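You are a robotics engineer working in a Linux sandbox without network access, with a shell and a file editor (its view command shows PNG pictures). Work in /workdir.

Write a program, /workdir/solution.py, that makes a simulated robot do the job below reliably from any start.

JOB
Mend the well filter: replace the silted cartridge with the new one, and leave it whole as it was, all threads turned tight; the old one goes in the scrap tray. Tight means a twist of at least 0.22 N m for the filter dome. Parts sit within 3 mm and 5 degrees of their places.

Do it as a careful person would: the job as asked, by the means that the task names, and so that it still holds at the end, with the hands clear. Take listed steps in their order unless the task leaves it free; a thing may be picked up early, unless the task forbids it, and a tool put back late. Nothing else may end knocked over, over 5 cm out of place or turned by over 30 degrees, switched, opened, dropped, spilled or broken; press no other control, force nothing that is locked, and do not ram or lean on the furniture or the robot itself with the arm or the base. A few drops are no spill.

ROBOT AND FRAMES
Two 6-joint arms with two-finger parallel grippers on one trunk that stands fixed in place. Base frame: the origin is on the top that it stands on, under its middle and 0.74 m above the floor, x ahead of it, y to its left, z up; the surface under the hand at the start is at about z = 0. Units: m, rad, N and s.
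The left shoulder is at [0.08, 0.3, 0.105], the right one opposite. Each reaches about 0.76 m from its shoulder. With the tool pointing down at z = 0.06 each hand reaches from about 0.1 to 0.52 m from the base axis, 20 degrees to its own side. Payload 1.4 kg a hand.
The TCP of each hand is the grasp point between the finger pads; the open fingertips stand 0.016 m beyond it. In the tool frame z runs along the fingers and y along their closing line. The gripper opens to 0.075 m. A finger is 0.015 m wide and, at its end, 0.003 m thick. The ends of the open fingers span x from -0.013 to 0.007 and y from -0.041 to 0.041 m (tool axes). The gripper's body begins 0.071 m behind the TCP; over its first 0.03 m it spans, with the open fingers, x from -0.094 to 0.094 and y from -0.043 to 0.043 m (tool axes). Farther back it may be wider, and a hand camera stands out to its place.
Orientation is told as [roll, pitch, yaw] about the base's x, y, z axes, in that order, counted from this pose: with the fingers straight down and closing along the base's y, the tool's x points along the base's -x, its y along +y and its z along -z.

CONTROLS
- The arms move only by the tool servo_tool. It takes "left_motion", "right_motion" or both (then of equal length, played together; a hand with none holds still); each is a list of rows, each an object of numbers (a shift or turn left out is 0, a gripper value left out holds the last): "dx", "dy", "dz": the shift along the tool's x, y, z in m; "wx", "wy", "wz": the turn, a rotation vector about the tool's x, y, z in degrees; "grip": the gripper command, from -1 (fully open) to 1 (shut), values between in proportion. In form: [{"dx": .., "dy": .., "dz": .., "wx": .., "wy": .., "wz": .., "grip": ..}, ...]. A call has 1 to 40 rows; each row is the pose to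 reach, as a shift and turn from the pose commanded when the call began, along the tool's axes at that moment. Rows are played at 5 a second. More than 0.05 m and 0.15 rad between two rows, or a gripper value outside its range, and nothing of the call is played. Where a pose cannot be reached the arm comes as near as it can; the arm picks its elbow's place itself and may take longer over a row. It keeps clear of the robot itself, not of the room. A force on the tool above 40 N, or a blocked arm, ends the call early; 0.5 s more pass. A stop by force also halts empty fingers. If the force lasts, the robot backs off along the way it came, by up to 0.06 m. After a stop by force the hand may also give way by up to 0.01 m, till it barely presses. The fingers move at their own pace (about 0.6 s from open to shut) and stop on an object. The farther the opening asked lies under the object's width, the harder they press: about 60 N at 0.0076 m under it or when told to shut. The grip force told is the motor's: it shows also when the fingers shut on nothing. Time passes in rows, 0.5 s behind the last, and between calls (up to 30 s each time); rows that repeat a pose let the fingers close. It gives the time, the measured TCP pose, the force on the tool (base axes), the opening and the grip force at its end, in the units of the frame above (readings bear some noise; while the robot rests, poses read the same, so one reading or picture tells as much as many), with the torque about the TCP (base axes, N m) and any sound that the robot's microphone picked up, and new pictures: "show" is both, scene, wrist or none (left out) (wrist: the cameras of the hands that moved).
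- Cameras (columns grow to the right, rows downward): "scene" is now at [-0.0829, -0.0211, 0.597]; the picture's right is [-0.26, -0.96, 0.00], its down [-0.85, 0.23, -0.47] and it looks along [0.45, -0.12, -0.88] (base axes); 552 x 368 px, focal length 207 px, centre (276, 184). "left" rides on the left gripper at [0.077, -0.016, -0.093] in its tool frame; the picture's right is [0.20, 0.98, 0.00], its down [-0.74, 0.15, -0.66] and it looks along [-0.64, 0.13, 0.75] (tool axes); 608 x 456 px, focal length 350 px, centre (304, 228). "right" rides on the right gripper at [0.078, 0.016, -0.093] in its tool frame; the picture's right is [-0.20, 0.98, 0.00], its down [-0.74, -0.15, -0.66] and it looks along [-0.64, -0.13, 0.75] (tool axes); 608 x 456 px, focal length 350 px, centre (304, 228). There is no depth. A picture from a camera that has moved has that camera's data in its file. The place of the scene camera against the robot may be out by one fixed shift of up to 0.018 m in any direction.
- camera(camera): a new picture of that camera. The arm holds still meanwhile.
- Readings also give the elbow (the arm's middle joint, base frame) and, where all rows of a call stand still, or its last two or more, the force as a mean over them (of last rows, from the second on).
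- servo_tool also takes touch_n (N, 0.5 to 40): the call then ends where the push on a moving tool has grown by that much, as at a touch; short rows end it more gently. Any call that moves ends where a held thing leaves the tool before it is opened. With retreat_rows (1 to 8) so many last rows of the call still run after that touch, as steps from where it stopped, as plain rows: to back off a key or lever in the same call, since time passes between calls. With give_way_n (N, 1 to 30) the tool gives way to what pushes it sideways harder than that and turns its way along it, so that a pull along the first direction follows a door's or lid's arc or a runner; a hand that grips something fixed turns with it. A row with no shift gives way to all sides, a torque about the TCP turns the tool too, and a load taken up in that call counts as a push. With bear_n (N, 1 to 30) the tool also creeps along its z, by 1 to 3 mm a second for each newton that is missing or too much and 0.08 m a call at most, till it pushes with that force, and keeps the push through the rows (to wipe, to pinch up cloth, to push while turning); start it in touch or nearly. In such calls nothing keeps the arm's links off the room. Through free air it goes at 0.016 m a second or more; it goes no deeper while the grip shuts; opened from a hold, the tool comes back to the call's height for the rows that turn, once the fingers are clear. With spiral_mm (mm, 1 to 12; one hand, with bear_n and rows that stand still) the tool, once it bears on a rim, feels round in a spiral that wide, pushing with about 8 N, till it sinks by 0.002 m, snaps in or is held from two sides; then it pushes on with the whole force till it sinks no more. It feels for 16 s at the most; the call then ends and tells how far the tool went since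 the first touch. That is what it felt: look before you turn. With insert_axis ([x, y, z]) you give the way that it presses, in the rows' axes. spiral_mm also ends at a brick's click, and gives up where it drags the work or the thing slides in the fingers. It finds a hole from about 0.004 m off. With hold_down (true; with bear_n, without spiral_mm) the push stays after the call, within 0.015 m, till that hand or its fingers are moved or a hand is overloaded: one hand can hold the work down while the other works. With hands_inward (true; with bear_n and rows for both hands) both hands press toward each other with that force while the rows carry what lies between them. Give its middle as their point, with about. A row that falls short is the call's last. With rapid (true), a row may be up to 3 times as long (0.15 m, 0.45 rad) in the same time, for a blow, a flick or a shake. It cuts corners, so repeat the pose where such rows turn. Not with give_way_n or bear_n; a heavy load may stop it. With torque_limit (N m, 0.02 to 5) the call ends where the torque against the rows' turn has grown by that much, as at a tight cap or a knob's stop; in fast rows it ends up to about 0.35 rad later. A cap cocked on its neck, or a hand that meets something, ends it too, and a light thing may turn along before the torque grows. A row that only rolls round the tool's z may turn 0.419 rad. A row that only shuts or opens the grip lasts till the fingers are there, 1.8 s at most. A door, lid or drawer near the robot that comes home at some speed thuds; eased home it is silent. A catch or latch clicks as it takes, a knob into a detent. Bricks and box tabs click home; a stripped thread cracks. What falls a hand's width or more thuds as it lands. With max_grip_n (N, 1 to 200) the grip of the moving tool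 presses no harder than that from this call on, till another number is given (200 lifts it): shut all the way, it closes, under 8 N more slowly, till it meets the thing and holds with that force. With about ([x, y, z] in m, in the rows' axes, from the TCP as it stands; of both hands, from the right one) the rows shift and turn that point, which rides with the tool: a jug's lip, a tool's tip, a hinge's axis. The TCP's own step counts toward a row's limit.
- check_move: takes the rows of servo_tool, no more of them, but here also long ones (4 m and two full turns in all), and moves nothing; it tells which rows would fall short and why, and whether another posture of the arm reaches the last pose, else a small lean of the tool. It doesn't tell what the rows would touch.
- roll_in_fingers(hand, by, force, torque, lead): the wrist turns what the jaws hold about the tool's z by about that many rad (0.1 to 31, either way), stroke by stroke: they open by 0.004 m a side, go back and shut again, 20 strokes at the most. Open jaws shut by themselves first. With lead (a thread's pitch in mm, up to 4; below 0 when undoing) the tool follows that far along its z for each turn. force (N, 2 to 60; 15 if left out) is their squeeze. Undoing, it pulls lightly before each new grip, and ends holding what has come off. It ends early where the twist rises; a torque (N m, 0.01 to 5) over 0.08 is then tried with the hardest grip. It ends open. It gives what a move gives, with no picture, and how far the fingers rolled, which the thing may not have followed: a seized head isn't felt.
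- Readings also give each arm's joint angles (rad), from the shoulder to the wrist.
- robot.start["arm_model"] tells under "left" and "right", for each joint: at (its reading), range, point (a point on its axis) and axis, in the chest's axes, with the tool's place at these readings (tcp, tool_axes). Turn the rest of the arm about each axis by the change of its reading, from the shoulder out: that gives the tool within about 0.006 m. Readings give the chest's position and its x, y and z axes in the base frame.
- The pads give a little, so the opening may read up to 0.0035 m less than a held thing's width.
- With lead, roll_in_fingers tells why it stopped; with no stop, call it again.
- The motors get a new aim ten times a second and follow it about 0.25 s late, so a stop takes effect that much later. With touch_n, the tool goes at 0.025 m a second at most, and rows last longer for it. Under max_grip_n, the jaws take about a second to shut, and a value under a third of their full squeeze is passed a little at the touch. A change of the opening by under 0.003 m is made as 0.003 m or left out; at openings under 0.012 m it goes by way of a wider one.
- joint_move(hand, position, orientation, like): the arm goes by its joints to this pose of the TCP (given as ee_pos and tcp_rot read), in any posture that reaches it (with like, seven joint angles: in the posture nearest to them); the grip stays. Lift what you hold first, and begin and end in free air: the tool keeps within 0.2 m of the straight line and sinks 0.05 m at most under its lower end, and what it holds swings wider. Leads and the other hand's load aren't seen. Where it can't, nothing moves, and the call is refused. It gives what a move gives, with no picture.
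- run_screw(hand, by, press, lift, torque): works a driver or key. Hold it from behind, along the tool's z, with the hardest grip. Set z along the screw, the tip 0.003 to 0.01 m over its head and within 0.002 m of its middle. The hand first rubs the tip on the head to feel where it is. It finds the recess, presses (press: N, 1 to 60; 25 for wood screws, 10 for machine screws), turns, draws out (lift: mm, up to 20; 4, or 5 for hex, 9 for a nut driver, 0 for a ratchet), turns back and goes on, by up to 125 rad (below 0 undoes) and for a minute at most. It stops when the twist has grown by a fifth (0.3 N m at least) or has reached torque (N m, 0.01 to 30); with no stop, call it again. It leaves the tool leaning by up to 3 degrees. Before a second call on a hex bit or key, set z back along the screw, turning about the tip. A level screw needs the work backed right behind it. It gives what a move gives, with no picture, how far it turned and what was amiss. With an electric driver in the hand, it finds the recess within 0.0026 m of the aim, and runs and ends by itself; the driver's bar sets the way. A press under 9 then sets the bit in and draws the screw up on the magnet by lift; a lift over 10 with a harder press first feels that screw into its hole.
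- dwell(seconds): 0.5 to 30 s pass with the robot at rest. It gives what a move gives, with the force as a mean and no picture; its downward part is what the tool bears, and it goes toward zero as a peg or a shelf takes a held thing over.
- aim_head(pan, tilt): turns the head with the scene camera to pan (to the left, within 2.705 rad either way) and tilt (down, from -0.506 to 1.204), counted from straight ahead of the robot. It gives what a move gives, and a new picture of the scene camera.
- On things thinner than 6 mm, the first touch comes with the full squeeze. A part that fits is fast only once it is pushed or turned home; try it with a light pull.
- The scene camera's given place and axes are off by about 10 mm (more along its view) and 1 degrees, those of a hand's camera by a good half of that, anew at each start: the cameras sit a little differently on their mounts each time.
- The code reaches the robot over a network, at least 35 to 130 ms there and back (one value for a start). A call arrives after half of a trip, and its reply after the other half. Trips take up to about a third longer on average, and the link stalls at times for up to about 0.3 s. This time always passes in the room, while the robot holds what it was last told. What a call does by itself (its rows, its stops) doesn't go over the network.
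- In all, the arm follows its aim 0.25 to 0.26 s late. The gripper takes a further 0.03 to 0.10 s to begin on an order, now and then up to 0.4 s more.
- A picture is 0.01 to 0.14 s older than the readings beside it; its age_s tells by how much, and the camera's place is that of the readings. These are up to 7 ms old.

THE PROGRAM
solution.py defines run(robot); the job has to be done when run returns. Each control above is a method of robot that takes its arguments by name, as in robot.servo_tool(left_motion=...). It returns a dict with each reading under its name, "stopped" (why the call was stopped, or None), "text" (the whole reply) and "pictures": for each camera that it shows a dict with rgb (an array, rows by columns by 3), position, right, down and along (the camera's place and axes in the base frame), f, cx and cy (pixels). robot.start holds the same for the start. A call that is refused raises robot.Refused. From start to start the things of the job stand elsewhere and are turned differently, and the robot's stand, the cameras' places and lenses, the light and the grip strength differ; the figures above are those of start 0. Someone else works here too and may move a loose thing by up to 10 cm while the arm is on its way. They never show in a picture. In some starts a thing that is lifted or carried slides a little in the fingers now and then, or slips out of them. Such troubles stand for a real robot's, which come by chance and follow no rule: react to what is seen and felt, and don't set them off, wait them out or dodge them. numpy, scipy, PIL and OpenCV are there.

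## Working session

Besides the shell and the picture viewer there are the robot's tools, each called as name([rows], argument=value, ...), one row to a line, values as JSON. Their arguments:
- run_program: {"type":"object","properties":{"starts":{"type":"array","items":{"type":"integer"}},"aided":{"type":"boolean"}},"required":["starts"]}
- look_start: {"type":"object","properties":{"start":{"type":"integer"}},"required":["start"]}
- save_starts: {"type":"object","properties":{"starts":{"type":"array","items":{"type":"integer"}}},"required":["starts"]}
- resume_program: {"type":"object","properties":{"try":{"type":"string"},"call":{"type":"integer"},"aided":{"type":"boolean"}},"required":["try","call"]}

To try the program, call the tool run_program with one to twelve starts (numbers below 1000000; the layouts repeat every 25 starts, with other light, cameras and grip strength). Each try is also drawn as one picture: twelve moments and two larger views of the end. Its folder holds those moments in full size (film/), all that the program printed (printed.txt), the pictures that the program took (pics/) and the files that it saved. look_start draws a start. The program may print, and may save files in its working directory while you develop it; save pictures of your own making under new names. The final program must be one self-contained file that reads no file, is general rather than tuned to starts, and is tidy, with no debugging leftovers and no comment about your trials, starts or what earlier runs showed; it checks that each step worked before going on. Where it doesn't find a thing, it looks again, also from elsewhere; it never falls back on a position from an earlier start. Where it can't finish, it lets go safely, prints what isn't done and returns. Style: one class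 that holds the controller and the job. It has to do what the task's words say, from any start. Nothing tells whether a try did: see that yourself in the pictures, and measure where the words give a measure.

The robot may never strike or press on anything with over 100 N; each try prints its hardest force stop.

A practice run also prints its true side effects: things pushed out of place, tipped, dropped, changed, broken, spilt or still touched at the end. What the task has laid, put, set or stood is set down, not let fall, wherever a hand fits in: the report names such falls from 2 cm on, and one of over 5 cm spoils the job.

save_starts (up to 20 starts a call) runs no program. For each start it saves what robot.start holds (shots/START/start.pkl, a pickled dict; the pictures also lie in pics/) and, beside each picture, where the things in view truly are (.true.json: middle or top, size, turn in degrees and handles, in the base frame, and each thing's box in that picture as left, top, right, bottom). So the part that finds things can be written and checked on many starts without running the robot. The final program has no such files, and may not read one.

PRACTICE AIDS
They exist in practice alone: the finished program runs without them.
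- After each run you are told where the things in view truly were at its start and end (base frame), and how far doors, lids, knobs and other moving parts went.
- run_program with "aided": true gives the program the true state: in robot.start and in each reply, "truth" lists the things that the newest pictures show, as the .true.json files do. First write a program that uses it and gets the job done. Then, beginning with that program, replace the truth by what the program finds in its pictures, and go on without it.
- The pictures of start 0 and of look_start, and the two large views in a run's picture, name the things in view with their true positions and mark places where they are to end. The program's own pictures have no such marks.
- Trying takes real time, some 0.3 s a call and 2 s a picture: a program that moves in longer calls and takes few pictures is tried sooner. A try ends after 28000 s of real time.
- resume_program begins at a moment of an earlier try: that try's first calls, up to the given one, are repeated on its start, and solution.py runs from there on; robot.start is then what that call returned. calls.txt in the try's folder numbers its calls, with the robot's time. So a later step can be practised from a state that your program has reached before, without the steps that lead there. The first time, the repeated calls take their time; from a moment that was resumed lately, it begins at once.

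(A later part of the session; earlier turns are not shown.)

View /workdir/work/a.png

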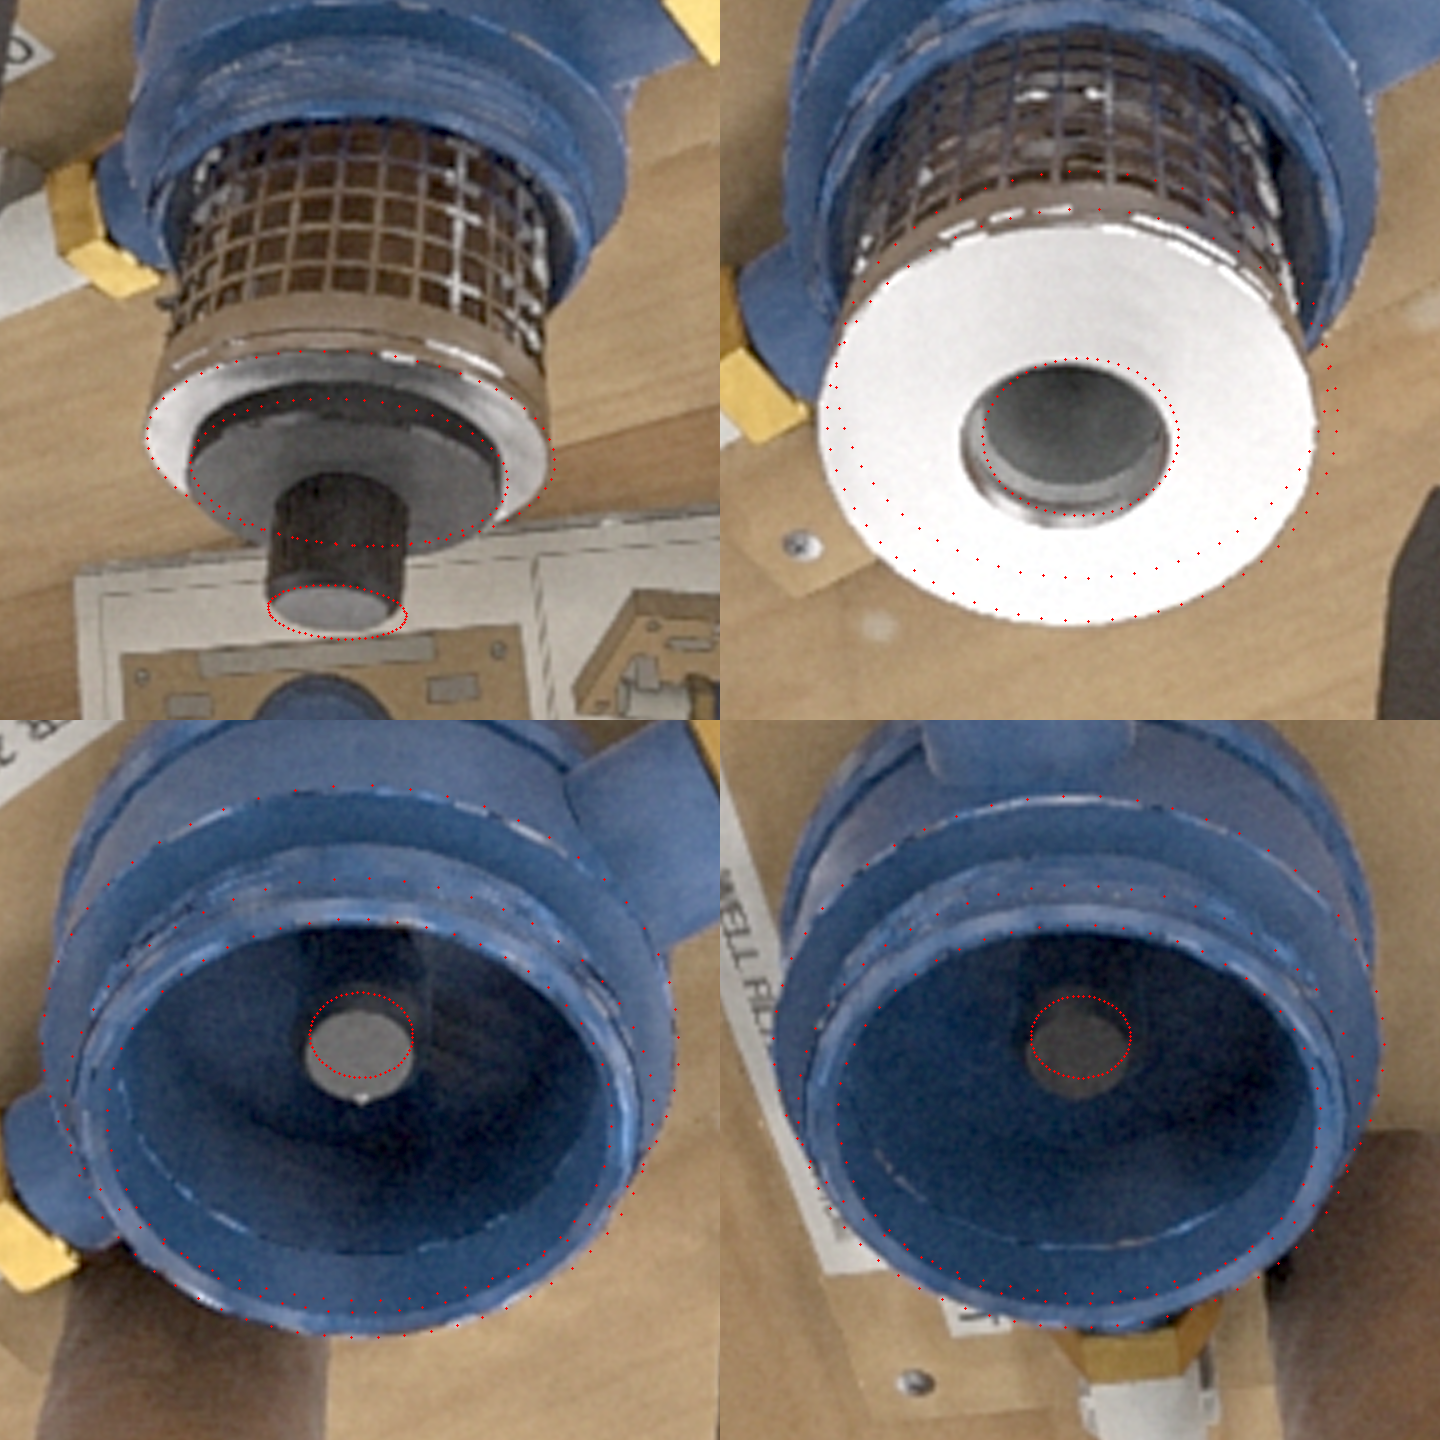

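```bash
cd /workdir; ls; ls work runs; cat work/kin.py; cat work/lib1.py
```

```text
pics
runs
shots
solution.py
start0
work
runs:
002_start1
004_start0
005_start0
006_start0
007_start0
008_start0
009_start0
010_start1
010_start15
010_start2
010_start22
010_start25
010_start4

work:
a.png
ba0.pkl
ba1.pkl
ba_005_start0.pkl
ba_010_start1.pkl
ba_010_start15.pkl
ba_010_start2.pkl
ba_010_start22.pkl
ba_010_start25.pkl
ba_010_start4.pkl
ba_in.pkl
fit0.py
kin.py
lib0.py
lib1.py
m0.png
m12.png
m16.png
m4.png
m8.png
meas.py
mos.py
sfm.py
summ.py
t1.py
t2.py
t3.py
t4.py
t5.py
t6.py
t7.py
t8.py
v005.pkl
v008.pkl
import numpy as np
from scipy.spatial.transform import Rotation as Rot
R0=np.diag([-1.,1,-1])
def Rof(rpy): return Rot.from_euler('xyz',rpy).as_matrix()@R0
def rpyof(R): return Rot.from_matrix(R@R0).as_euler('xyz')
def rv(w):
    w=np.asarray(w,float); t=np.linalg.norm(w)
    if t<1e-12: return np.eye(3)
    k=w/t; K=np.array([[0,-k[2],k[1]],[k[2],0,-k[0]],[-k[1],k[0],0]])
    return np.eye(3)+np.sin(t)*K+(1-np.cos(t))*K@K
def Rz(a): return rv([0,0,a])
def Ry(a): return rv([0,a,0])
def Rx(a): return rv([a,0,0])
J=[0,1,3,4,5,6]
class Kin:
    def __init__(s,start,h):
        m=start['arm_model'][h]; c=np.array([0,0,0.105])
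        s.q0=np.array(m['at'])[J]; s.rng=np.array(m['range'])[J]
        s.P=np.array(m['point'])[J]+c; s.A=np.array(m['axis'])[J]; s.A/=np.linalg.norm(s.A,axis=1)[:,None]
        s.p0=np.array(m['tcp'])+c; u,_,v=np.linalg.svd(np.array(m['tool_axes']).T); s.R0=u@v
    def fk(s,q,full=False):
        R=np.eye(3); t=np.zeros(3); P=[];A=[]
        for i in range(6):
            P.append(R@s.P[i]+t); A.append(R@s.A[i])
            Ri=rv(s.A[i]*(q[i]-s.q0[i])); t=t+R@(s.P[i]-Ri@s.P[i]); R=R@Ri
        p=R@s.p0+t; R=R@s.R0
        return (p,R,np.array(P),np.array(A)) if full else (p,R)
    def jac(s,q):
        p,R,P,A=s.fk(q,True); return np.vstack([np.cross(A,p-P).T,A.T])
    def ik(s,p,R,q=None):
        q=np.array(s.q0 if q is None else q,float)
        for _ in range(60):
            pc,Rc,P,A=s.fk(q,True); e=np.r_[p-pc,0.2*Rot.from_matrix(R@Rc.T).as_rotvec()]
            if np.linalg.norm(e)<1e-5: return q
            Jm=np.vstack([np.cross(A,pc-P).T,0.2*A.T]); d=Jm.T@np.linalg.solve(Jm@Jm.T+1e-5*np.eye(6),e)
            q+=d*min(1,0.4/np.abs(d).max())
        return None
    def margin(s,p,R,q=None):
        q=s.ik(np.array(p,float),R,q)
        if q is None: return -1
        return min((q-s.rng[:,0]).min(),(s.rng[:,1]-q).min())
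import pickle, time
d=np.radians
BASE={'left':np.array([0.06,0.3]),'right':np.array([0.06,-0.3])}
def Rh(head,tilt,roll=0): return Rz(head)@Ry(-tilt)@R0@Rz(roll)
def head_of(h,p): v=np.array(p[:2])-BASE[h]; return np.arctan2(v[1],v[0])
class A:
    wide=70
    def __init__(s,robot,st=None):
        s.r=robot; s.o=robot.start; s.log=[]
        s.cmd={h:s.pose(h) for h in('left','right')}
        st=st or (robot.start if "arm_model" in robot.start else pickle.load(open("/workdir/shots/0/start.pkl","rb")))
        s.k={h:Kin(st,h) for h in s.cmd}
    def pose(s,h): return np.array(s.o[h+'_ee_pos']),Rof(s.o[h+'_tcp_rot'])
    def q(s,h): return np.array(s.o[h+'_joint angles'])[J]
    def note(s,h,tag):
        o=s.o
        extra=[l for l in o['text'].split('\n') if not l.startswith(('clock','left_','right_','chest','head pan','left joints','right joints','stops so'))]
        print(f"{s.r._n} t={o['clock']}",tag,'->',o[h+'_ee_pos'],np.round(np.degrees(o[h+'_tcp_rot']),1).tolist(),'F',o[h+'_ft_force'],'M',o[h+'_moment'],'w',o[h+'_grip_width'],o[h+'_finger_force'],*[e[:s.wide] for e in extra])
        s.log.append({k:v for k,v in o.items()}|{'tag':tag,'cmd':dict(s.cmd),'n':s.r._n})
    def path(s,h,poses,grip=None,**kw):
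        p0,Ra=s.cmd[h]; rows=[]; m0=s.pose(h)
        for p,R in poses:
            r=dict(zip(['dx','dy','dz','wx','wy','wz'],[float(x) for x in np.r_[Ra.T@(np.array(p)-p0),np.degrees(Rot.from_matrix(Ra.T@R).as_rotvec())]]))
            if grip is not None:r['grip']=grip
            rows.append(r)
        s.o=s.r.servo_tool(**{h+'_motion':rows},**kw)
        p,R=poses[-1]
        s.cmd[h]=(np.array(p,float),R)
        if 'now the measured' in s.o['text'] or 'out of reach' in s.o['text']: s.cmd[h]=s.pose(h)
        elif 'as far along as' in s.o['text']:
            pts=np.array([p0]+[x[0] for x in poses]); u=pts[-1]-p0; u/=np.linalg.norm(u)+1e-9
            s.cmd[h]=(p0+u*(u@(s.pose(h)[0]-m0[0])),Ra)
        s.note(h,f"{np.round(p,4).tolist()} {np.round(np.degrees(rpyof(R)),1).tolist()}")
        return s.o
    def move(s,h,p=None,R=None,grip=None,step=0.03,hold=0,astep=0.12,**kw):
        p0,Ra=s.cmd[h]
        if R is None:R=Ra
        if p is None:p=p0
        dd=np.array(p)-p0; w=Rot.from_matrix(Ra.T@R).as_rotvec()
        n=int(max(1,np.ceil(np.linalg.norm(dd)/step),np.ceil(np.linalg.norm(w)/astep)))
        return s.path(h,[(p0+dd*i/n,Ra@rv(w*i/n)) for i in list(range(1,n+1))+[n]*hold],grip,**kw)
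    def jmove(s,h,p,R,grip=None,**kw):
        k=s.k[h]; qa=k.ik(*s.cmd[h],s.q(h)); qb=k.ik(np.array(p,float),R,qa)
        assert qb is not None and min((qb-k.rng[:,0]).min(),(k.rng[:,1]-qb).min())>0,('unreach',p,qb)
        for n in range(2,41):
            ps=[k.fk(qa+(qb-qa)*i/n) for i in range(n+1)]
            if all(np.linalg.norm(a[0]-b[0])<0.035 and Rot.from_matrix(a[1].T@b[1]).magnitude()<0.13 for a,b in zip(ps,ps[1:])): break
        return s.path(h,ps[1:]+ps[-1:],grip,**kw)
    def settle(s,h,p,R,n=3,tol=0.001,gain=0.8,**kw):
        for i in range(n):
            pm,Rm=s.pose(h); e=np.array(p)-pm; w=Rot.from_matrix(R@Rm.T).as_rotvec()
            if np.linalg.norm(e)<tol and np.linalg.norm(w)<0.01: break
            s.move(h,s.cmd[h][0]+gain*e,rv(gain*w)@s.cmd[h][1],hold=1,**kw)
    def dump(s): pickle.dump(s.log,open('log.pkl','wb'))
def tr(o,*names):
    return '  '.join(f"{t['name']} {t['centre']} y{t['yaw']} t{t['tilt']}" for t in o.get('truth',[]) if any(n in t['name'] for n in names) and 'centre' in t)
```

```bash
cd /workdir; cat work/sfm.py; cat work/fit0.py; cat work/meas.py; cat work/mos.py; ls shots/0 shots/0/pics; cat shots/0/pics/*scene*.true.json | head -100
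```

```text
import sys; sys.path.insert(0,'work')
from kin import *; import pickle, cv2
from scipy.optimize import least_squares
from scipy.sparse import lil_matrix
def cam(p): 
    R=np.array([p['right'],p['down'],p['along']]).T; u,_,v=np.linalg.svd(R); return np.array(p['position']),u@v
def proj(X,c,R,f=349.8,cx=304,cy=228):
    Y=(X-c)@R; return Y[...,:2]/Y[...,2:]*f+[cx-.5,cy-.5]
def ray(uv,c,R,f=349.8,cx=304,cy=228):
    uv=np.atleast_2d(uv); return np.c_[(uv-[cx-.5,cy-.5])/f,np.ones(len(uv))]@R.T
def onz(uv,c,R,z=0):
    r=ray(uv,c,R); return c+r*((z-c[2])/r[:,2])[:,None]
def ortho(img,c,R,x0,y0,n,res,z=0,f=349.8,cx=304,cy=228):
    g=np.stack(np.meshgrid(x0+np.arange(n)*res,y0+np.arange(n)*res),-1); X=np.dstack([g,np.full((n,n),z)])
    uv=proj(X,c,R,f,cx,cy).astype(np.float32); ok=((X-c)@R[:,2]>0.02)
    uv[~ok]=-10
    return cv2.remap(img,uv[...,0],uv[...,1],cv2.INTER_CUBIC)
def prep(img):
    g=cv2.cvtColor(img,cv2.COLOR_RGB2GRAY).astype(np.float32)
    i=img.astype(int); bad=((cv2.GaussianBlur(g,(0,0),1.5)<62)|(i[...,2]>i[...,0]+15))
    bad=cv2.morphologyEx(bad.astype(np.uint8),cv2.MORPH_OPEN,np.ones((7,7)))
    return np.log(g+10),1-bad.astype(np.float32)
def tracks(P,poses,ctr,z=0.005,n=600,res=0.001,search=22,half=12,minncc=0.75):
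    O=[];V=[];x0,y0=ctr[0]-n*res/2,ctr[1]-n*res/2
    for p,(c,R) in zip(P,poses):
        g,ok=prep(p['rgb']); kw=dict(f=p['f'],cx=p['cx'],cy=p['cy'])
        o=ortho(g,c,R,x0,y0,n,res,z,**kw); v=ortho(ok,c,R,x0,y0,n,res,z,**kw)>0.99
        vf=v.astype(np.float32)
        o=cv2.GaussianBlur(o,(0,0),0.9)-cv2.GaussianBlur(o*vf,(0,0),6)/(cv2.GaussianBlur(vf,(0,0),6)+1e-6)
        v=cv2.erode(v.astype(np.uint8),np.ones((5,5)))
        O.append(o*v);V.append(cv2.erode(v,np.ones((2*half+1,)*2)))
    T=[]; used=[np.zeros((n,n),np.uint8) for _ in P]
    for i in range(len(P)):
        m=V[i]*(1-used[i]); m[:search+half+1]=0;m[-search-half-1:]=0;m[:,:search+half+1]=0;m[:,-search-half-1:]=0
        pts=cv2.goodFeaturesToTrack(O[i],120,0.002,12,mask=m,blockSize=11)
        if pts is None: continue
        for x,y in pts[:,0].astype(int):
            t=O[i][y-half:y+half+1,x-half:x+half+1]; tr={i:(x,y)}
            for j in range(len(P)):
                if j==i: continue
                w=O[j][y-half-search:y+half+search+1,x-half-search:x+half+search+1]
                r=cv2.matchTemplate(w,t,cv2.TM_CCOEFF_NORMED); r=np.nan_to_num(r)
                _,mx,_,(u,v)=cv2.minMaxLoc(r)
                if mx<minncc or min(u,v)==0 or max(u,v)==2*search or not V[j][y+v-search,x+u-search]: continue
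                r2=r.copy(); r2[max(0,v-4):v+5,max(0,u-4):u+5]=-1
                if r2.max()>mx-0.1: continue
                du=0.5*(r[v,u-1]-r[v,u+1])/(r[v,u-1]-2*mx+r[v,u+1]); dv=0.5*(r[v-1,u]-r[v+1,u])/(r[v-1,u]-2*mx+r[v+1,u])
                tr[j]=(x+u-search+du,y+v-search+dv)
            if len(tr)>=3:
                for j,(u,v) in tr.items(): cv2.circle(used[j],(int(u),int(v)),7,1,-1)
                T.append({j:proj(np.array([x0+u*res,y0+v*res,z]),*poses[j],P[j]['f'],P[j]['cx'],P[j]['cy']) for j,(u,v) in tr.items()})
    return T
def ba(P,poses,T,z=0.005,sp=0.01,sr=0.1,k1free=False):
    n=len(P); X0=np.array([np.mean([onz(uv,*poses[j],z)[0] for j,uv in t.items()],0) for t in T])
    ci=np.array([j for t in T for j in t]); pi=np.array([k for k,t in enumerate(T) for j in t]); UV=np.array([uv for t in T for uv in t.values()])
    C0=np.array([c for c,R in poses]); Rr=np.array([R for c,R in poses])
    def un(x):
        dp=x[3:3+6*n].reshape(n,6); return C0+dp[:,:3],Rot.from_rotvec(dp[:,3:]).as_matrix()@Rr,x[3+6*n:].reshape(-1,3),dp
    def res(x):
        C,R,X,dp=un(x); Y=np.einsum('ni,nij->nj',X[pi]-C[ci],R[ci]); u=Y[:,:2]/Y[:,2:]
        u=u*(1+x[0]*(u**2).sum(1)[:,None]*k1free)*(1+x[1]*k1free)
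        return np.r_[(u*349.8+[303.5,227.5]-UV).ravel(),(dp/([sp]*3+[sr]*3)).ravel()*0.3,x[:3]*0.1]
    S=lil_matrix((2*len(ci)+6*n+3,3+6*n+3*len(T)),dtype=int)
    for k in range(len(ci)):
        S[2*k:2*k+2,:3]=1;S[2*k:2*k+2,3+6*ci[k]:9+6*ci[k]]=1; S[2*k:2*k+2,3+6*n+3*pi[k]:6+6*n+3*pi[k]]=1
    for k in range(6*n): S[2*len(ci)+k,3+k]=1
    for k in range(3): S[2*len(ci)+6*n+k,k]=1
    from scipy.optimize._numdiff import approx_derivative,group_columns
    import scipy.sparse as sps, scipy.sparse.linalg as spl
    G=group_columns(S.tocsc()); x=np.r_[np.zeros(3+6*n),X0.ravel()]; m=len(ci)
    for it,sc in enumerate([8,8,4,4,2,2,1,1,1,.6,.6,.6,.6,.6,.6]):
        r=res(x); Jm=approx_derivative(res,x,method='2-point',abs_step=1e-6,sparsity=(S,G)).tocsr()
        e=np.linalg.norm(r[:2*m].reshape(-1,2),axis=1); w=np.r_[np.repeat(1/(1+(e/sc)**2),2),np.ones(len(r)-2*m)]
        H=Jm.T@sps.diags(w)@Jm; x=x-spl.spsolve((H+sps.eye(len(x))*10).tocsc(),Jm.T@(w*r))
    r=res(x); e=np.linalg.norm(r[:2*m].reshape(-1,2),axis=1)
    C,R,X,dp=un(x); print('obs',m,'med err',np.median(e).round(3),'inl',(e<1).mean().round(2),'k1,f',x[:2].round(4),'per cam',np.bincount(ci[e<1],minlength=n))
    good=np.bincount(pi[e<1],minlength=len(T))
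    return list(zip(C,R)),X,good
from sfm import *
from scipy.ndimage import map_coordinates
def chans(rgb):
    f=cv2.GaussianBlur(rgb.astype(np.float32),(0,0),0.7)+6
    return dict(chroma=(f[...,2]-f[...,0])/f.sum(-1),lb=np.log(f[...,2]),lum=np.log(f.sum(-1)/3),b=f[...,2]/150)
def rect(cx,cy,w,h,z,step=0.004):
    X=[];N=[]
    for (ax,s) in [(0,1),(0,-1),(1,1),(1,-1)]:
        L=(h,w)[ax]; n=max(2,int(L/step)); t=(np.arange(n)+.5)/n-.5
        for u in t*(L-0.002):
            X.append([cx+s*w/2,cy+u,z] if ax==0 else [cx+u,cy+s*h/2,z]); N.append([s,0,0] if ax==0 else [0,s,0])
    return np.array(X),np.array(N,float)
def circ(cx,cy,r,z,n=12):
    a=np.arange(n)*2*np.pi/n; N=np.c_[np.cos(a),np.sin(a),0*a]; return N*r+[cx,cy,z],N
def board():
    parts=[rect(0,-0.052,0.130,0.012,0.014),rect(-0.072,-0.032,0.026,0.012,0.014,0.003),rect(0.072,-0.032,0.026,0.012,0.014,0.003)]
    parts+=[circ(sx*0.098,sy*0.048,0.004,0.0145) for sx in(1,-1) for sy in(1,-1)]
    return np.vstack([p[0] for p in parts]),np.vstack([p[1] for p in parts])
def search(ch,uv,nrm,W,minm):
    s=np.arange(-W-2,W+2.01,0.5); tg=nrm[:,::-1]*[1,-1]
    pr=0
    for t in(-1,0,1):
        q=uv[:,None]+s[None,:,None]*nrm[:,None]+t*tg[:,None]
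        pr=pr+map_coordinates(ch,[q[...,1],q[...,0]],order=1,mode='nearest')/3
    g=pr[:,:-4]-pr[:,4:]; ss=s[2:-2]
    pk=(g[:,1:-1]>=g[:,2:])&(g[:,1:-1]>g[:,:-2])&(g[:,1:-1]>minm)
    sc=np.where(pk,np.minimum(g[:,1:-1],3*minm)*np.exp(-0.5*(ss[1:-1]/W)**2),0); k=sc.argmax(1)+1; i=np.arange(len(uv))
    a,b,c=g[i,k-1],g[i,k],g[i,k+1]
    return ss[k]+0.5*np.clip(0.5*(a-c)/(a-2*b+c-1e-9),-1,1),sc.max(1)>0
def fitboard(p,c,R,O,yaw):
    X,N=board(); X=X@Rz(yaw).T+O; N=N@Rz(yaw).T; C=chans(p['rgb']); T=np.cross([0,0,1],N)
    for W,key,mm in [(12,'chroma',.04),(8,'chroma',.04),(5,'chroma',.04),(3,'b',.08),(2,'b',.08),(2,'b',.08)]:
        uv=proj(X,c,R); t=proj(X+1e-4*T,c,R)-uv; n=t[:,::-1]*[1,-1]; n/=np.linalg.norm(n,axis=1)[:,None]
        n*=np.sign(((proj(X+1e-4*N,c,R)-uv)*n).sum(1))[:,None]
        off,ok=search(C[key],uv,n,W,mm); ok&=(uv>3).all(1)&(uv<[604,452]).all(1)
        o=uv+n*(off+2.5)[:,None]; ok&=map_coordinates(C['chroma'],o.T[::-1],order=1)<-0.12
        m=uv+n*off[:,None]; pv=X[ok].mean(0)
        def un(x): Q=rv(x[3:]); return Q@(c-pv)+pv+x[:3],Q@R
        f=least_squares(lambda x:np.r_[((proj(X[ok],*un(x))-m[ok])*n[ok]).sum(1),x[:3]/0.02,x[3:]/(0.02 if W>4 else 0.1)],np.zeros(6),loss='cauchy',f_scale=max(0.3,W/5))
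        c,R=un(f.x)
    return c,R,ok.sum(),np.median(abs(f.fun[:-6]))
def coarse(p,c,R,O,yaw):
    X,N=board(); X=X@Rz(yaw).T+O; N=N@Rz(yaw).T; C=chans(p['rgb'])['chroma']; C=np.clip(C,-0.3,0.0)
    best=(-1,)
    for dx in np.arange(-0.04,0.041,0.002):
        D=np.array([[dx,dy,0] for dy in np.arange(-0.04,0.041,0.002)])[:,None]
        a=proj(X-0.002*N+D,c,R); b=proj(X+0.002*N+D,c,R)
        va=map_coordinates(C,[a[...,1],a[...,0]],order=0,cval=-1); vb=map_coordinates(C,[b[...,1],b[...,0]],order=0,cval=1)
        s=np.clip(va-vb,0,0.15).mean(1); k=s.argmax()
        if s[k]>best[0]: best=(s[k],D[k,0])
    return c-best[1],R
def anchor(P,ps,O,yaw):
    """similarity that puts the board where it truly is"""
    X,N=board(); X=X@Rz(yaw).T+O; N=N@Rz(yaw).T; T=np.cross([0,0,1],N); Cs=[chans(p['rgb']) for p in P]
    sh=np.median([coarse(p,c,R,O,yaw)[0]-c for p,(c,R) in list(zip(P,ps))[:7]],0); ps=[(c+sh,R) for c,R in ps]
    for W,key,mm in [(14,'chroma',.04),(10,'chroma',.04),(8,'chroma',.04),(5,'chroma',.04),(3,'b',.08),(2,'b',.08),(2,'b',.08)]:
        M=[]
        for C,(c,R) in zip(Cs,ps):
            uv=proj(X,c,R); t=proj(X+1e-4*T,c,R)-uv; n=t[:,::-1]*[1,-1]; n/=np.linalg.norm(n,axis=1)[:,None]
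            n*=np.sign(((proj(X+1e-4*N,c,R)-uv)*n).sum(1))[:,None]
            off,ok=search(C[key],uv,n,W,mm); ok&=(uv>3).all(1)&(uv<[604,452]).all(1)
            o=uv+n*(off+2.5)[:,None]; ok&=map_coordinates(C['chroma'],o.T[::-1],order=1)<-0.12
            M.append((X[ok],(uv+n*off[:,None])[ok],n[ok]))
        def un(x): Q=rv(x[3:6]); return [((1+x[6])*Q@(c-O)+O+x[:3],Q@R) for c,R in ps]
        f=least_squares(lambda x:np.concatenate([((proj(m[0],*q)-m[1])*m[2]).sum(1) for m,q in zip(M,un(x))]),np.zeros(7),loss='cauchy',f_scale=max(0.3,W/5))
        ps=un(f.x)
    print('anchor',len(f.fun),np.median(abs(f.fun)).round(2))
    return ps
from fit0 import *
def load(n):
    h,O,yaw,L,ps=pickle.load(open(f'work/{n}.pkl','rb')); Q=Rz(yaw)
    return [(l['pictures'][h]['rgb'],Q.T@(c-O),Q.T@R) for l,(c,R) in zip(L,ps)]
def side(v,ctr=(0,0),w=0.06,z0=0.0,z1=0.16,res=0.0002,r=0):
    """picture resampled on the upright plane through the axis that faces the camera"""
    img,c,R=v; a=np.r_[ctr,0]-c; a[2]=0; a/=np.linalg.norm(a); b=np.cross(a,[0,0,1])
    u,z=np.meshgrid(np.arange(-w,w,res),np.arange(z1,z0,-res)); X=np.r_[ctr,0]+u[...,None]*b+z[...,None]*[0,0,1]
    uv=proj(X,c,R).astype(np.float32); return cv2.remap(img,uv[...,0],uv[...,1],cv2.INTER_CUBIC)
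def overlay(v,rings,ctr=(0,0),zc=0.07,half=110,sc=4,lines=()):
    img,c,R=v; m=proj(np.r_[ctr,zc],c,R); o=m-half
    im=cv2.warpAffine(img,np.array([[sc,0,-o[0]*sc],[0,sc,-o[1]*sc]]),(2*half*sc,)*2,flags=cv2.INTER_CUBIC)
    im=(255*(im/255.)**0.7).astype(np.uint8)
    for r,z in rings:
        X,_=circ(*ctr,r,z,60)
        for u in (proj(X,c,R)-o)*sc: cv2.circle(im,tuple(np.round(u).astype(int)),1,(255,0,0),-1)
    for a,b in lines:
        for u in (proj(np.linspace(a,b,12),c,R)-o)*sc: cv2.circle(im,tuple(np.round(u).astype(int)),1,(0,255,0),-1)
    return im
def fitring(V,r,z,arc='all',ctr=(0,0),free=False,W=2,name=''):
    x=np.array([r,z,*ctr]); G=[cv2.GaussianBlur(v[0].astype(np.float32),(0,0),0.7) for v in V]
    for it in range(4):
        M=[]
        for (img,c,R),g in zip(V,G):
            X,N=circ(x[2],x[3],x[0],x[1],90); f=((c-X)*N).sum(1)/np.linalg.norm((c-X)[:,:2],axis=1)
            k={'all':f>-2,'near':f>0.1,'far':f<-0.1}[arc]; X,N=X[k],N[k]
            uv=proj(X,c,R); t=proj(X+1e-4*np.cross([0,0,1],N),c,R)-uv; n=t[:,::-1]*[1,-1]; n/=np.linalg.norm(n,axis=1)[:,None]
            s=np.arange(-W-1,W+1.01,0.25); q=uv[:,None]+s[None,:,None]*n[:,None]
            pr=np.stack([map_coordinates(g[...,i],[q[...,1],q[...,0]],order=1) for i in range(3)],-1)
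            gm=np.linalg.norm(pr[:,8:]-pr[:,:-8],axis=-1); j=gm.argmax(1); ok=(j>0)&(j<gm.shape[1]-1)&(gm.max(1)>12)
            M.append((N[ok],(uv+n*s[4:-4][j][:,None])[ok],n[ok],c,R))
        f=least_squares(lambda y:np.r_[np.concatenate([((proj(N*y[0]+[y[2],y[3],y[1]],c,R)-m)*n).sum(1) for N,m,n,c,R in M]),(y[2:]-ctr)*(1 if free else 1e5)],x,loss='cauchy',f_scale=0.4,x_scale=1e-3); x=f.x
    print(name,'r,z,x,y',(x*1e3).round(2),len(f.fun),np.median(abs(f.fun)).round(2)); return x
def save(ims,cols,f='work/a.png'):
    ims=ims+[0*ims[0]]*(-len(ims)%cols); cv2.imwrite(f,np.vstack([np.hstack(ims[i:i+cols]) for i in range(0,len(ims),cols)])[...,::-1])
import sys,numpy as np
from PIL import Image,ImageDraw
out=sys.argv[1]; cols=int(sys.argv[2]); sc=float(sys.argv[3]); fs=sys.argv[4:]
ims=[Image.open(f).convert('RGB') for f in fs]
w=int(max(i.width for i in ims)*sc);h=int(max(i.height for i in ims)*sc)
M=Image.new('RGB',(w*cols,h*((len(ims)+cols-1)//cols)))
for k,(i,f) in enumerate(zip(ims,fs)):
    i=i.resize((int(i.width*sc),int(i.height*sc)),Image.LANCZOS); ImageDraw.Draw(i).text((3,3),f.split('/')[-1],fill=(255,255,0))
    M.paste(i,(w*(k%cols),h*(k//cols)))
M.save(out)
shots/0:
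pics
start.pkl

shots/0/pics:
000_left.json
000_left.png
000_left.true.json
000_right.json
000_right.png
000_right.true.json
000_scene.json
000_scene.png
000_scene.true.json
{"time_s": 0.0, "things": [{"name": "new cartridge", "centre": [0.073, -0.091, 0.035], "size": [0.048, 0.048, 0.07], "yaw": -170.0, "tilt": 0, "foot_top_z": [0.0, 0.07], "box": [279, 220, 298, 244]}, {"name": "wire screen", "centre": [0.25, 0.1, 0.071], "size": [0.057, 0.057, 0.061], "yaw": -90.0, "tilt": 0, "foot_top_z": [0.04, 0.101], "box": [201, 182, 220, 197]}, {"name": "filter dome", "centre": [0.25, 0.1, 0.102], "size": [0.082, 0.082, 0.098], "yaw": -90.0, "tilt": 0, "foot_top_z": [0.053, 0.151], "box": [190, 166, 225, 203]}, {"name": "scrap", "top": [0.27, -0.29, 0.004], "size": [0.184, 0.134], "yaw": -90.0}, {"name": "scrap tray", "centre": [0.27, -0.29, 0.018], "size": [0.19, 0.14, 0.035], "yaw": -90.0, "tilt": 0, "foot_top_z": [0.0, 0.035], "box": [296, 141, 359, 189]}, {"name": "leaflet", "centre": [0.568, 0.021, 0.133], "size": [0.42, 0.193, 0.265], "yaw": -106.0, "tilt": 0, "foot_top_z": [0.0, 0.265], "box": [142, 44, 281, 143]}, {"name": "seal grease box", "centre": [0.665, -0.64, 0.028], "size": [0.1, 0.065, 0.055], "yaw": -75.0, "tilt": 0, "foot_top_z": [0.0, 0.055], "box": [354, 68, 364, 85]}]}
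```

```bash
cd /workdir; python work/mos.py work/a.png 3 1.0 shots/{0,1,2,3,4,15}/pics/000_scene.png shots/{7,10,22}/pics/000_scene.png; ls runs/009_start0 runs/009_start0/pics runs/008_start0/pics; cat solution.py | tail -40
```

```text
runs/008_start0/pics:
089_left.json
089_left.png
090_left.json
090_left.png
091_left.json
091_left.png
091_scene.json
091_scene.png
092_left.json
092_left.png
092_scene.json
092_scene.png
093_left.json
093_left.png
093_scene.json
093_scene.png
094_left.json
094_left.png
094_scene.json
094_scene.png
095_left.json
095_left.png
096_left.json
096_left.png
097_left.json
097_left.png
100_left.json
100_left.png
101_left.json
101_left.png
102_left.json
102_left.png
103_left.json
103_left.png
104_left.json
104_left.png
106_left.json
106_left.png
107_left.json
107_left.png
108_left.json
108_left.png
110_left.json
110_left.png
111_left.json
111_left.png

runs/009_start0:
calls.txt
film
film.png
log.pkl
pics
printed.txt
solution.py

runs/009_start0/pics:
113_left.json
113_left.png
116_left.json
116_left.png
118_left.json
118_left.png
123_left.json
123_left.png
127_left.json
127_left.png
128_left.json
128_left.png
129_left.json
129_left.png
131_left.json
131_left.png
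135_left.json
135_left.png
136_left.json
136_left.png
137_left.json
137_left.png
138_left.json
138_left.png
140_left.json
140_left.png
141_left.json
141_left.png
144_left.json
144_left.png
145_left.json
145_left.png
148_left.json
148_left.png
149_left.json
149_left.png
152_left.json
152_left.png
153_left.json
153_left.png
155_left.json
155_left.png
156_left.json
156_left.png
157_left.json
157_left.png
158_left.json
158_left.png
159_left.json
159_left.png
160_left.json
160_left.png
164_left.json
164_left.png
167_left.json
167_left.png
168_left.json
168_left.png
169_left.json
169_left.png
170_left.json
170_left.png
171_left.json
171_left.png
173_left.json
173_left.png
        dd=np.array(p)-p0; w=Rot.from_matrix(Ra.T@R).as_rotvec()
        n=int(max(1,np.ceil(np.linalg.norm(dd)/step),np.ceil(np.linalg.norm(w)/astep)))
        return s.path(h,[(p0+dd*i/n,Ra@rv(w*i/n)) for i in list(range(1,n+1))+[n]*hold],grip,**kw)
    def jmove(s,h,p,R,grip=None,**kw):
        k=s.k[h]; qa=k.ik(*s.cmd[h],s.q(h)); qb=k.ik(np.array(p,float),R,qa)
        assert qb is not None and min((qb-k.rng[:,0]).min(),(k.rng[:,1]-qb).min())>0,('unreach',p,qb)
        for n in range(2,41):
            ps=[k.fk(qa+(qb-qa)*i/n) for i in range(n+1)]
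            if all(np.linalg.norm(a[0]-b[0])<0.035 and Rot.from_matrix(a[1].T@b[1]).magnitude()<0.13 for a,b in zip(ps,ps[1:])): break
        return s.path(h,ps[1:]+ps[-1:],grip,**kw)
    def settle(s,h,p,R,n=3,tol=0.001,gain=0.8,**kw):
        for i in range(n):
            pm,Rm=s.pose(h); e=np.array(p)-pm; w=Rot.from_matrix(R@Rm.T).as_rotvec()
            if np.linalg.norm(e)<tol and np.linalg.norm(w)<0.01: break
            s.move(h,s.cmd[h][0]+gain*e,rv(gain*w)@s.cmd[h][1],hold=1,**kw)
    def dump(s): pickle.dump(s.log,open('log.pkl','wb'))
def tr(o,*names):
    return '  '.join(f"{t['name']} {t['centre']} y{t['yaw']} t{t['tilt']}" for t in o.get('truth',[]) if any(n in t['name'] for n in names) and 'centre' in t)
def run(robot):
    a=A(robot); T={t['name']:t for t in robot.start['truth']}
    c=np.array(T['filter dome']['centre'])*[1,1,0]; h='left' if c[1]>0 else 'right'
    a.note=lambda h,tag:a.log.append(dict(a.o)|{'tag':tag,'cmd':dict(a.cmd),'n':robot._n})
    try:
        p,R=a.pose(h); hd=head_of(h,p)
        a.move(h,np.r_[BASE[h]+0.29*np.array([np.cos(hd),np.sin(hd)]),0.21],Rh(hd,d(17)))
        h0=np.degrees(head_of(h,c))
        for az,dist,z,tilt in [(0,0.07,0.20,15),(0,0.03,0.22,15),(-35,0.08,0.19,10),(-70,0.07,0.19,5),(-85,0.05,0.18,5),(-40,0.04,0.22,10),(0,0.05,0.18,10),(35,0.08,0.19,10),(70,0.07,0.19,5),(85,0.05,0.18,5),(40,0.04,0.22,10),(0,0.06,0.18,25),(0,0.07,0.20,15)]:
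            az+=h0
            p=c-dist*np.array([np.cos(d(az)),np.sin(d(az)),0]); p[2]=z
            hd=head_of(h,p)
            R=Rh(hd,d(tilt),hd-d(az))
            while a.k[h].margin(p,R,a.q(h))<0.04 and tilt<40: tilt+=2; R=Rh(hd,d(tilt),hd-d(az))
            if tilt<40: a.jmove(h,p,R,show='wrist')
            e=np.array(a.o[h+'_ee_pos'])-p
            if a.o['stopped'] or 'out of reach' in a.o['text']: print(a.o['text'])
        p=p+[0,0,0.02]
        for g in [0,1]: a.move(h,grip=g,hold=2,show='wrist')
        o=robot.joint_move(hand=h,position=[float(x) for x in p],orientation=[float(x) for x in rpyof(R)])
        print(a.o['clock'],o['clock'],p.round(4),rpyof(R).round(3),o[h+'_ee_pos'],o[h+'_tcp_rot'],o['stopped'])
    finally: a.dump()
```

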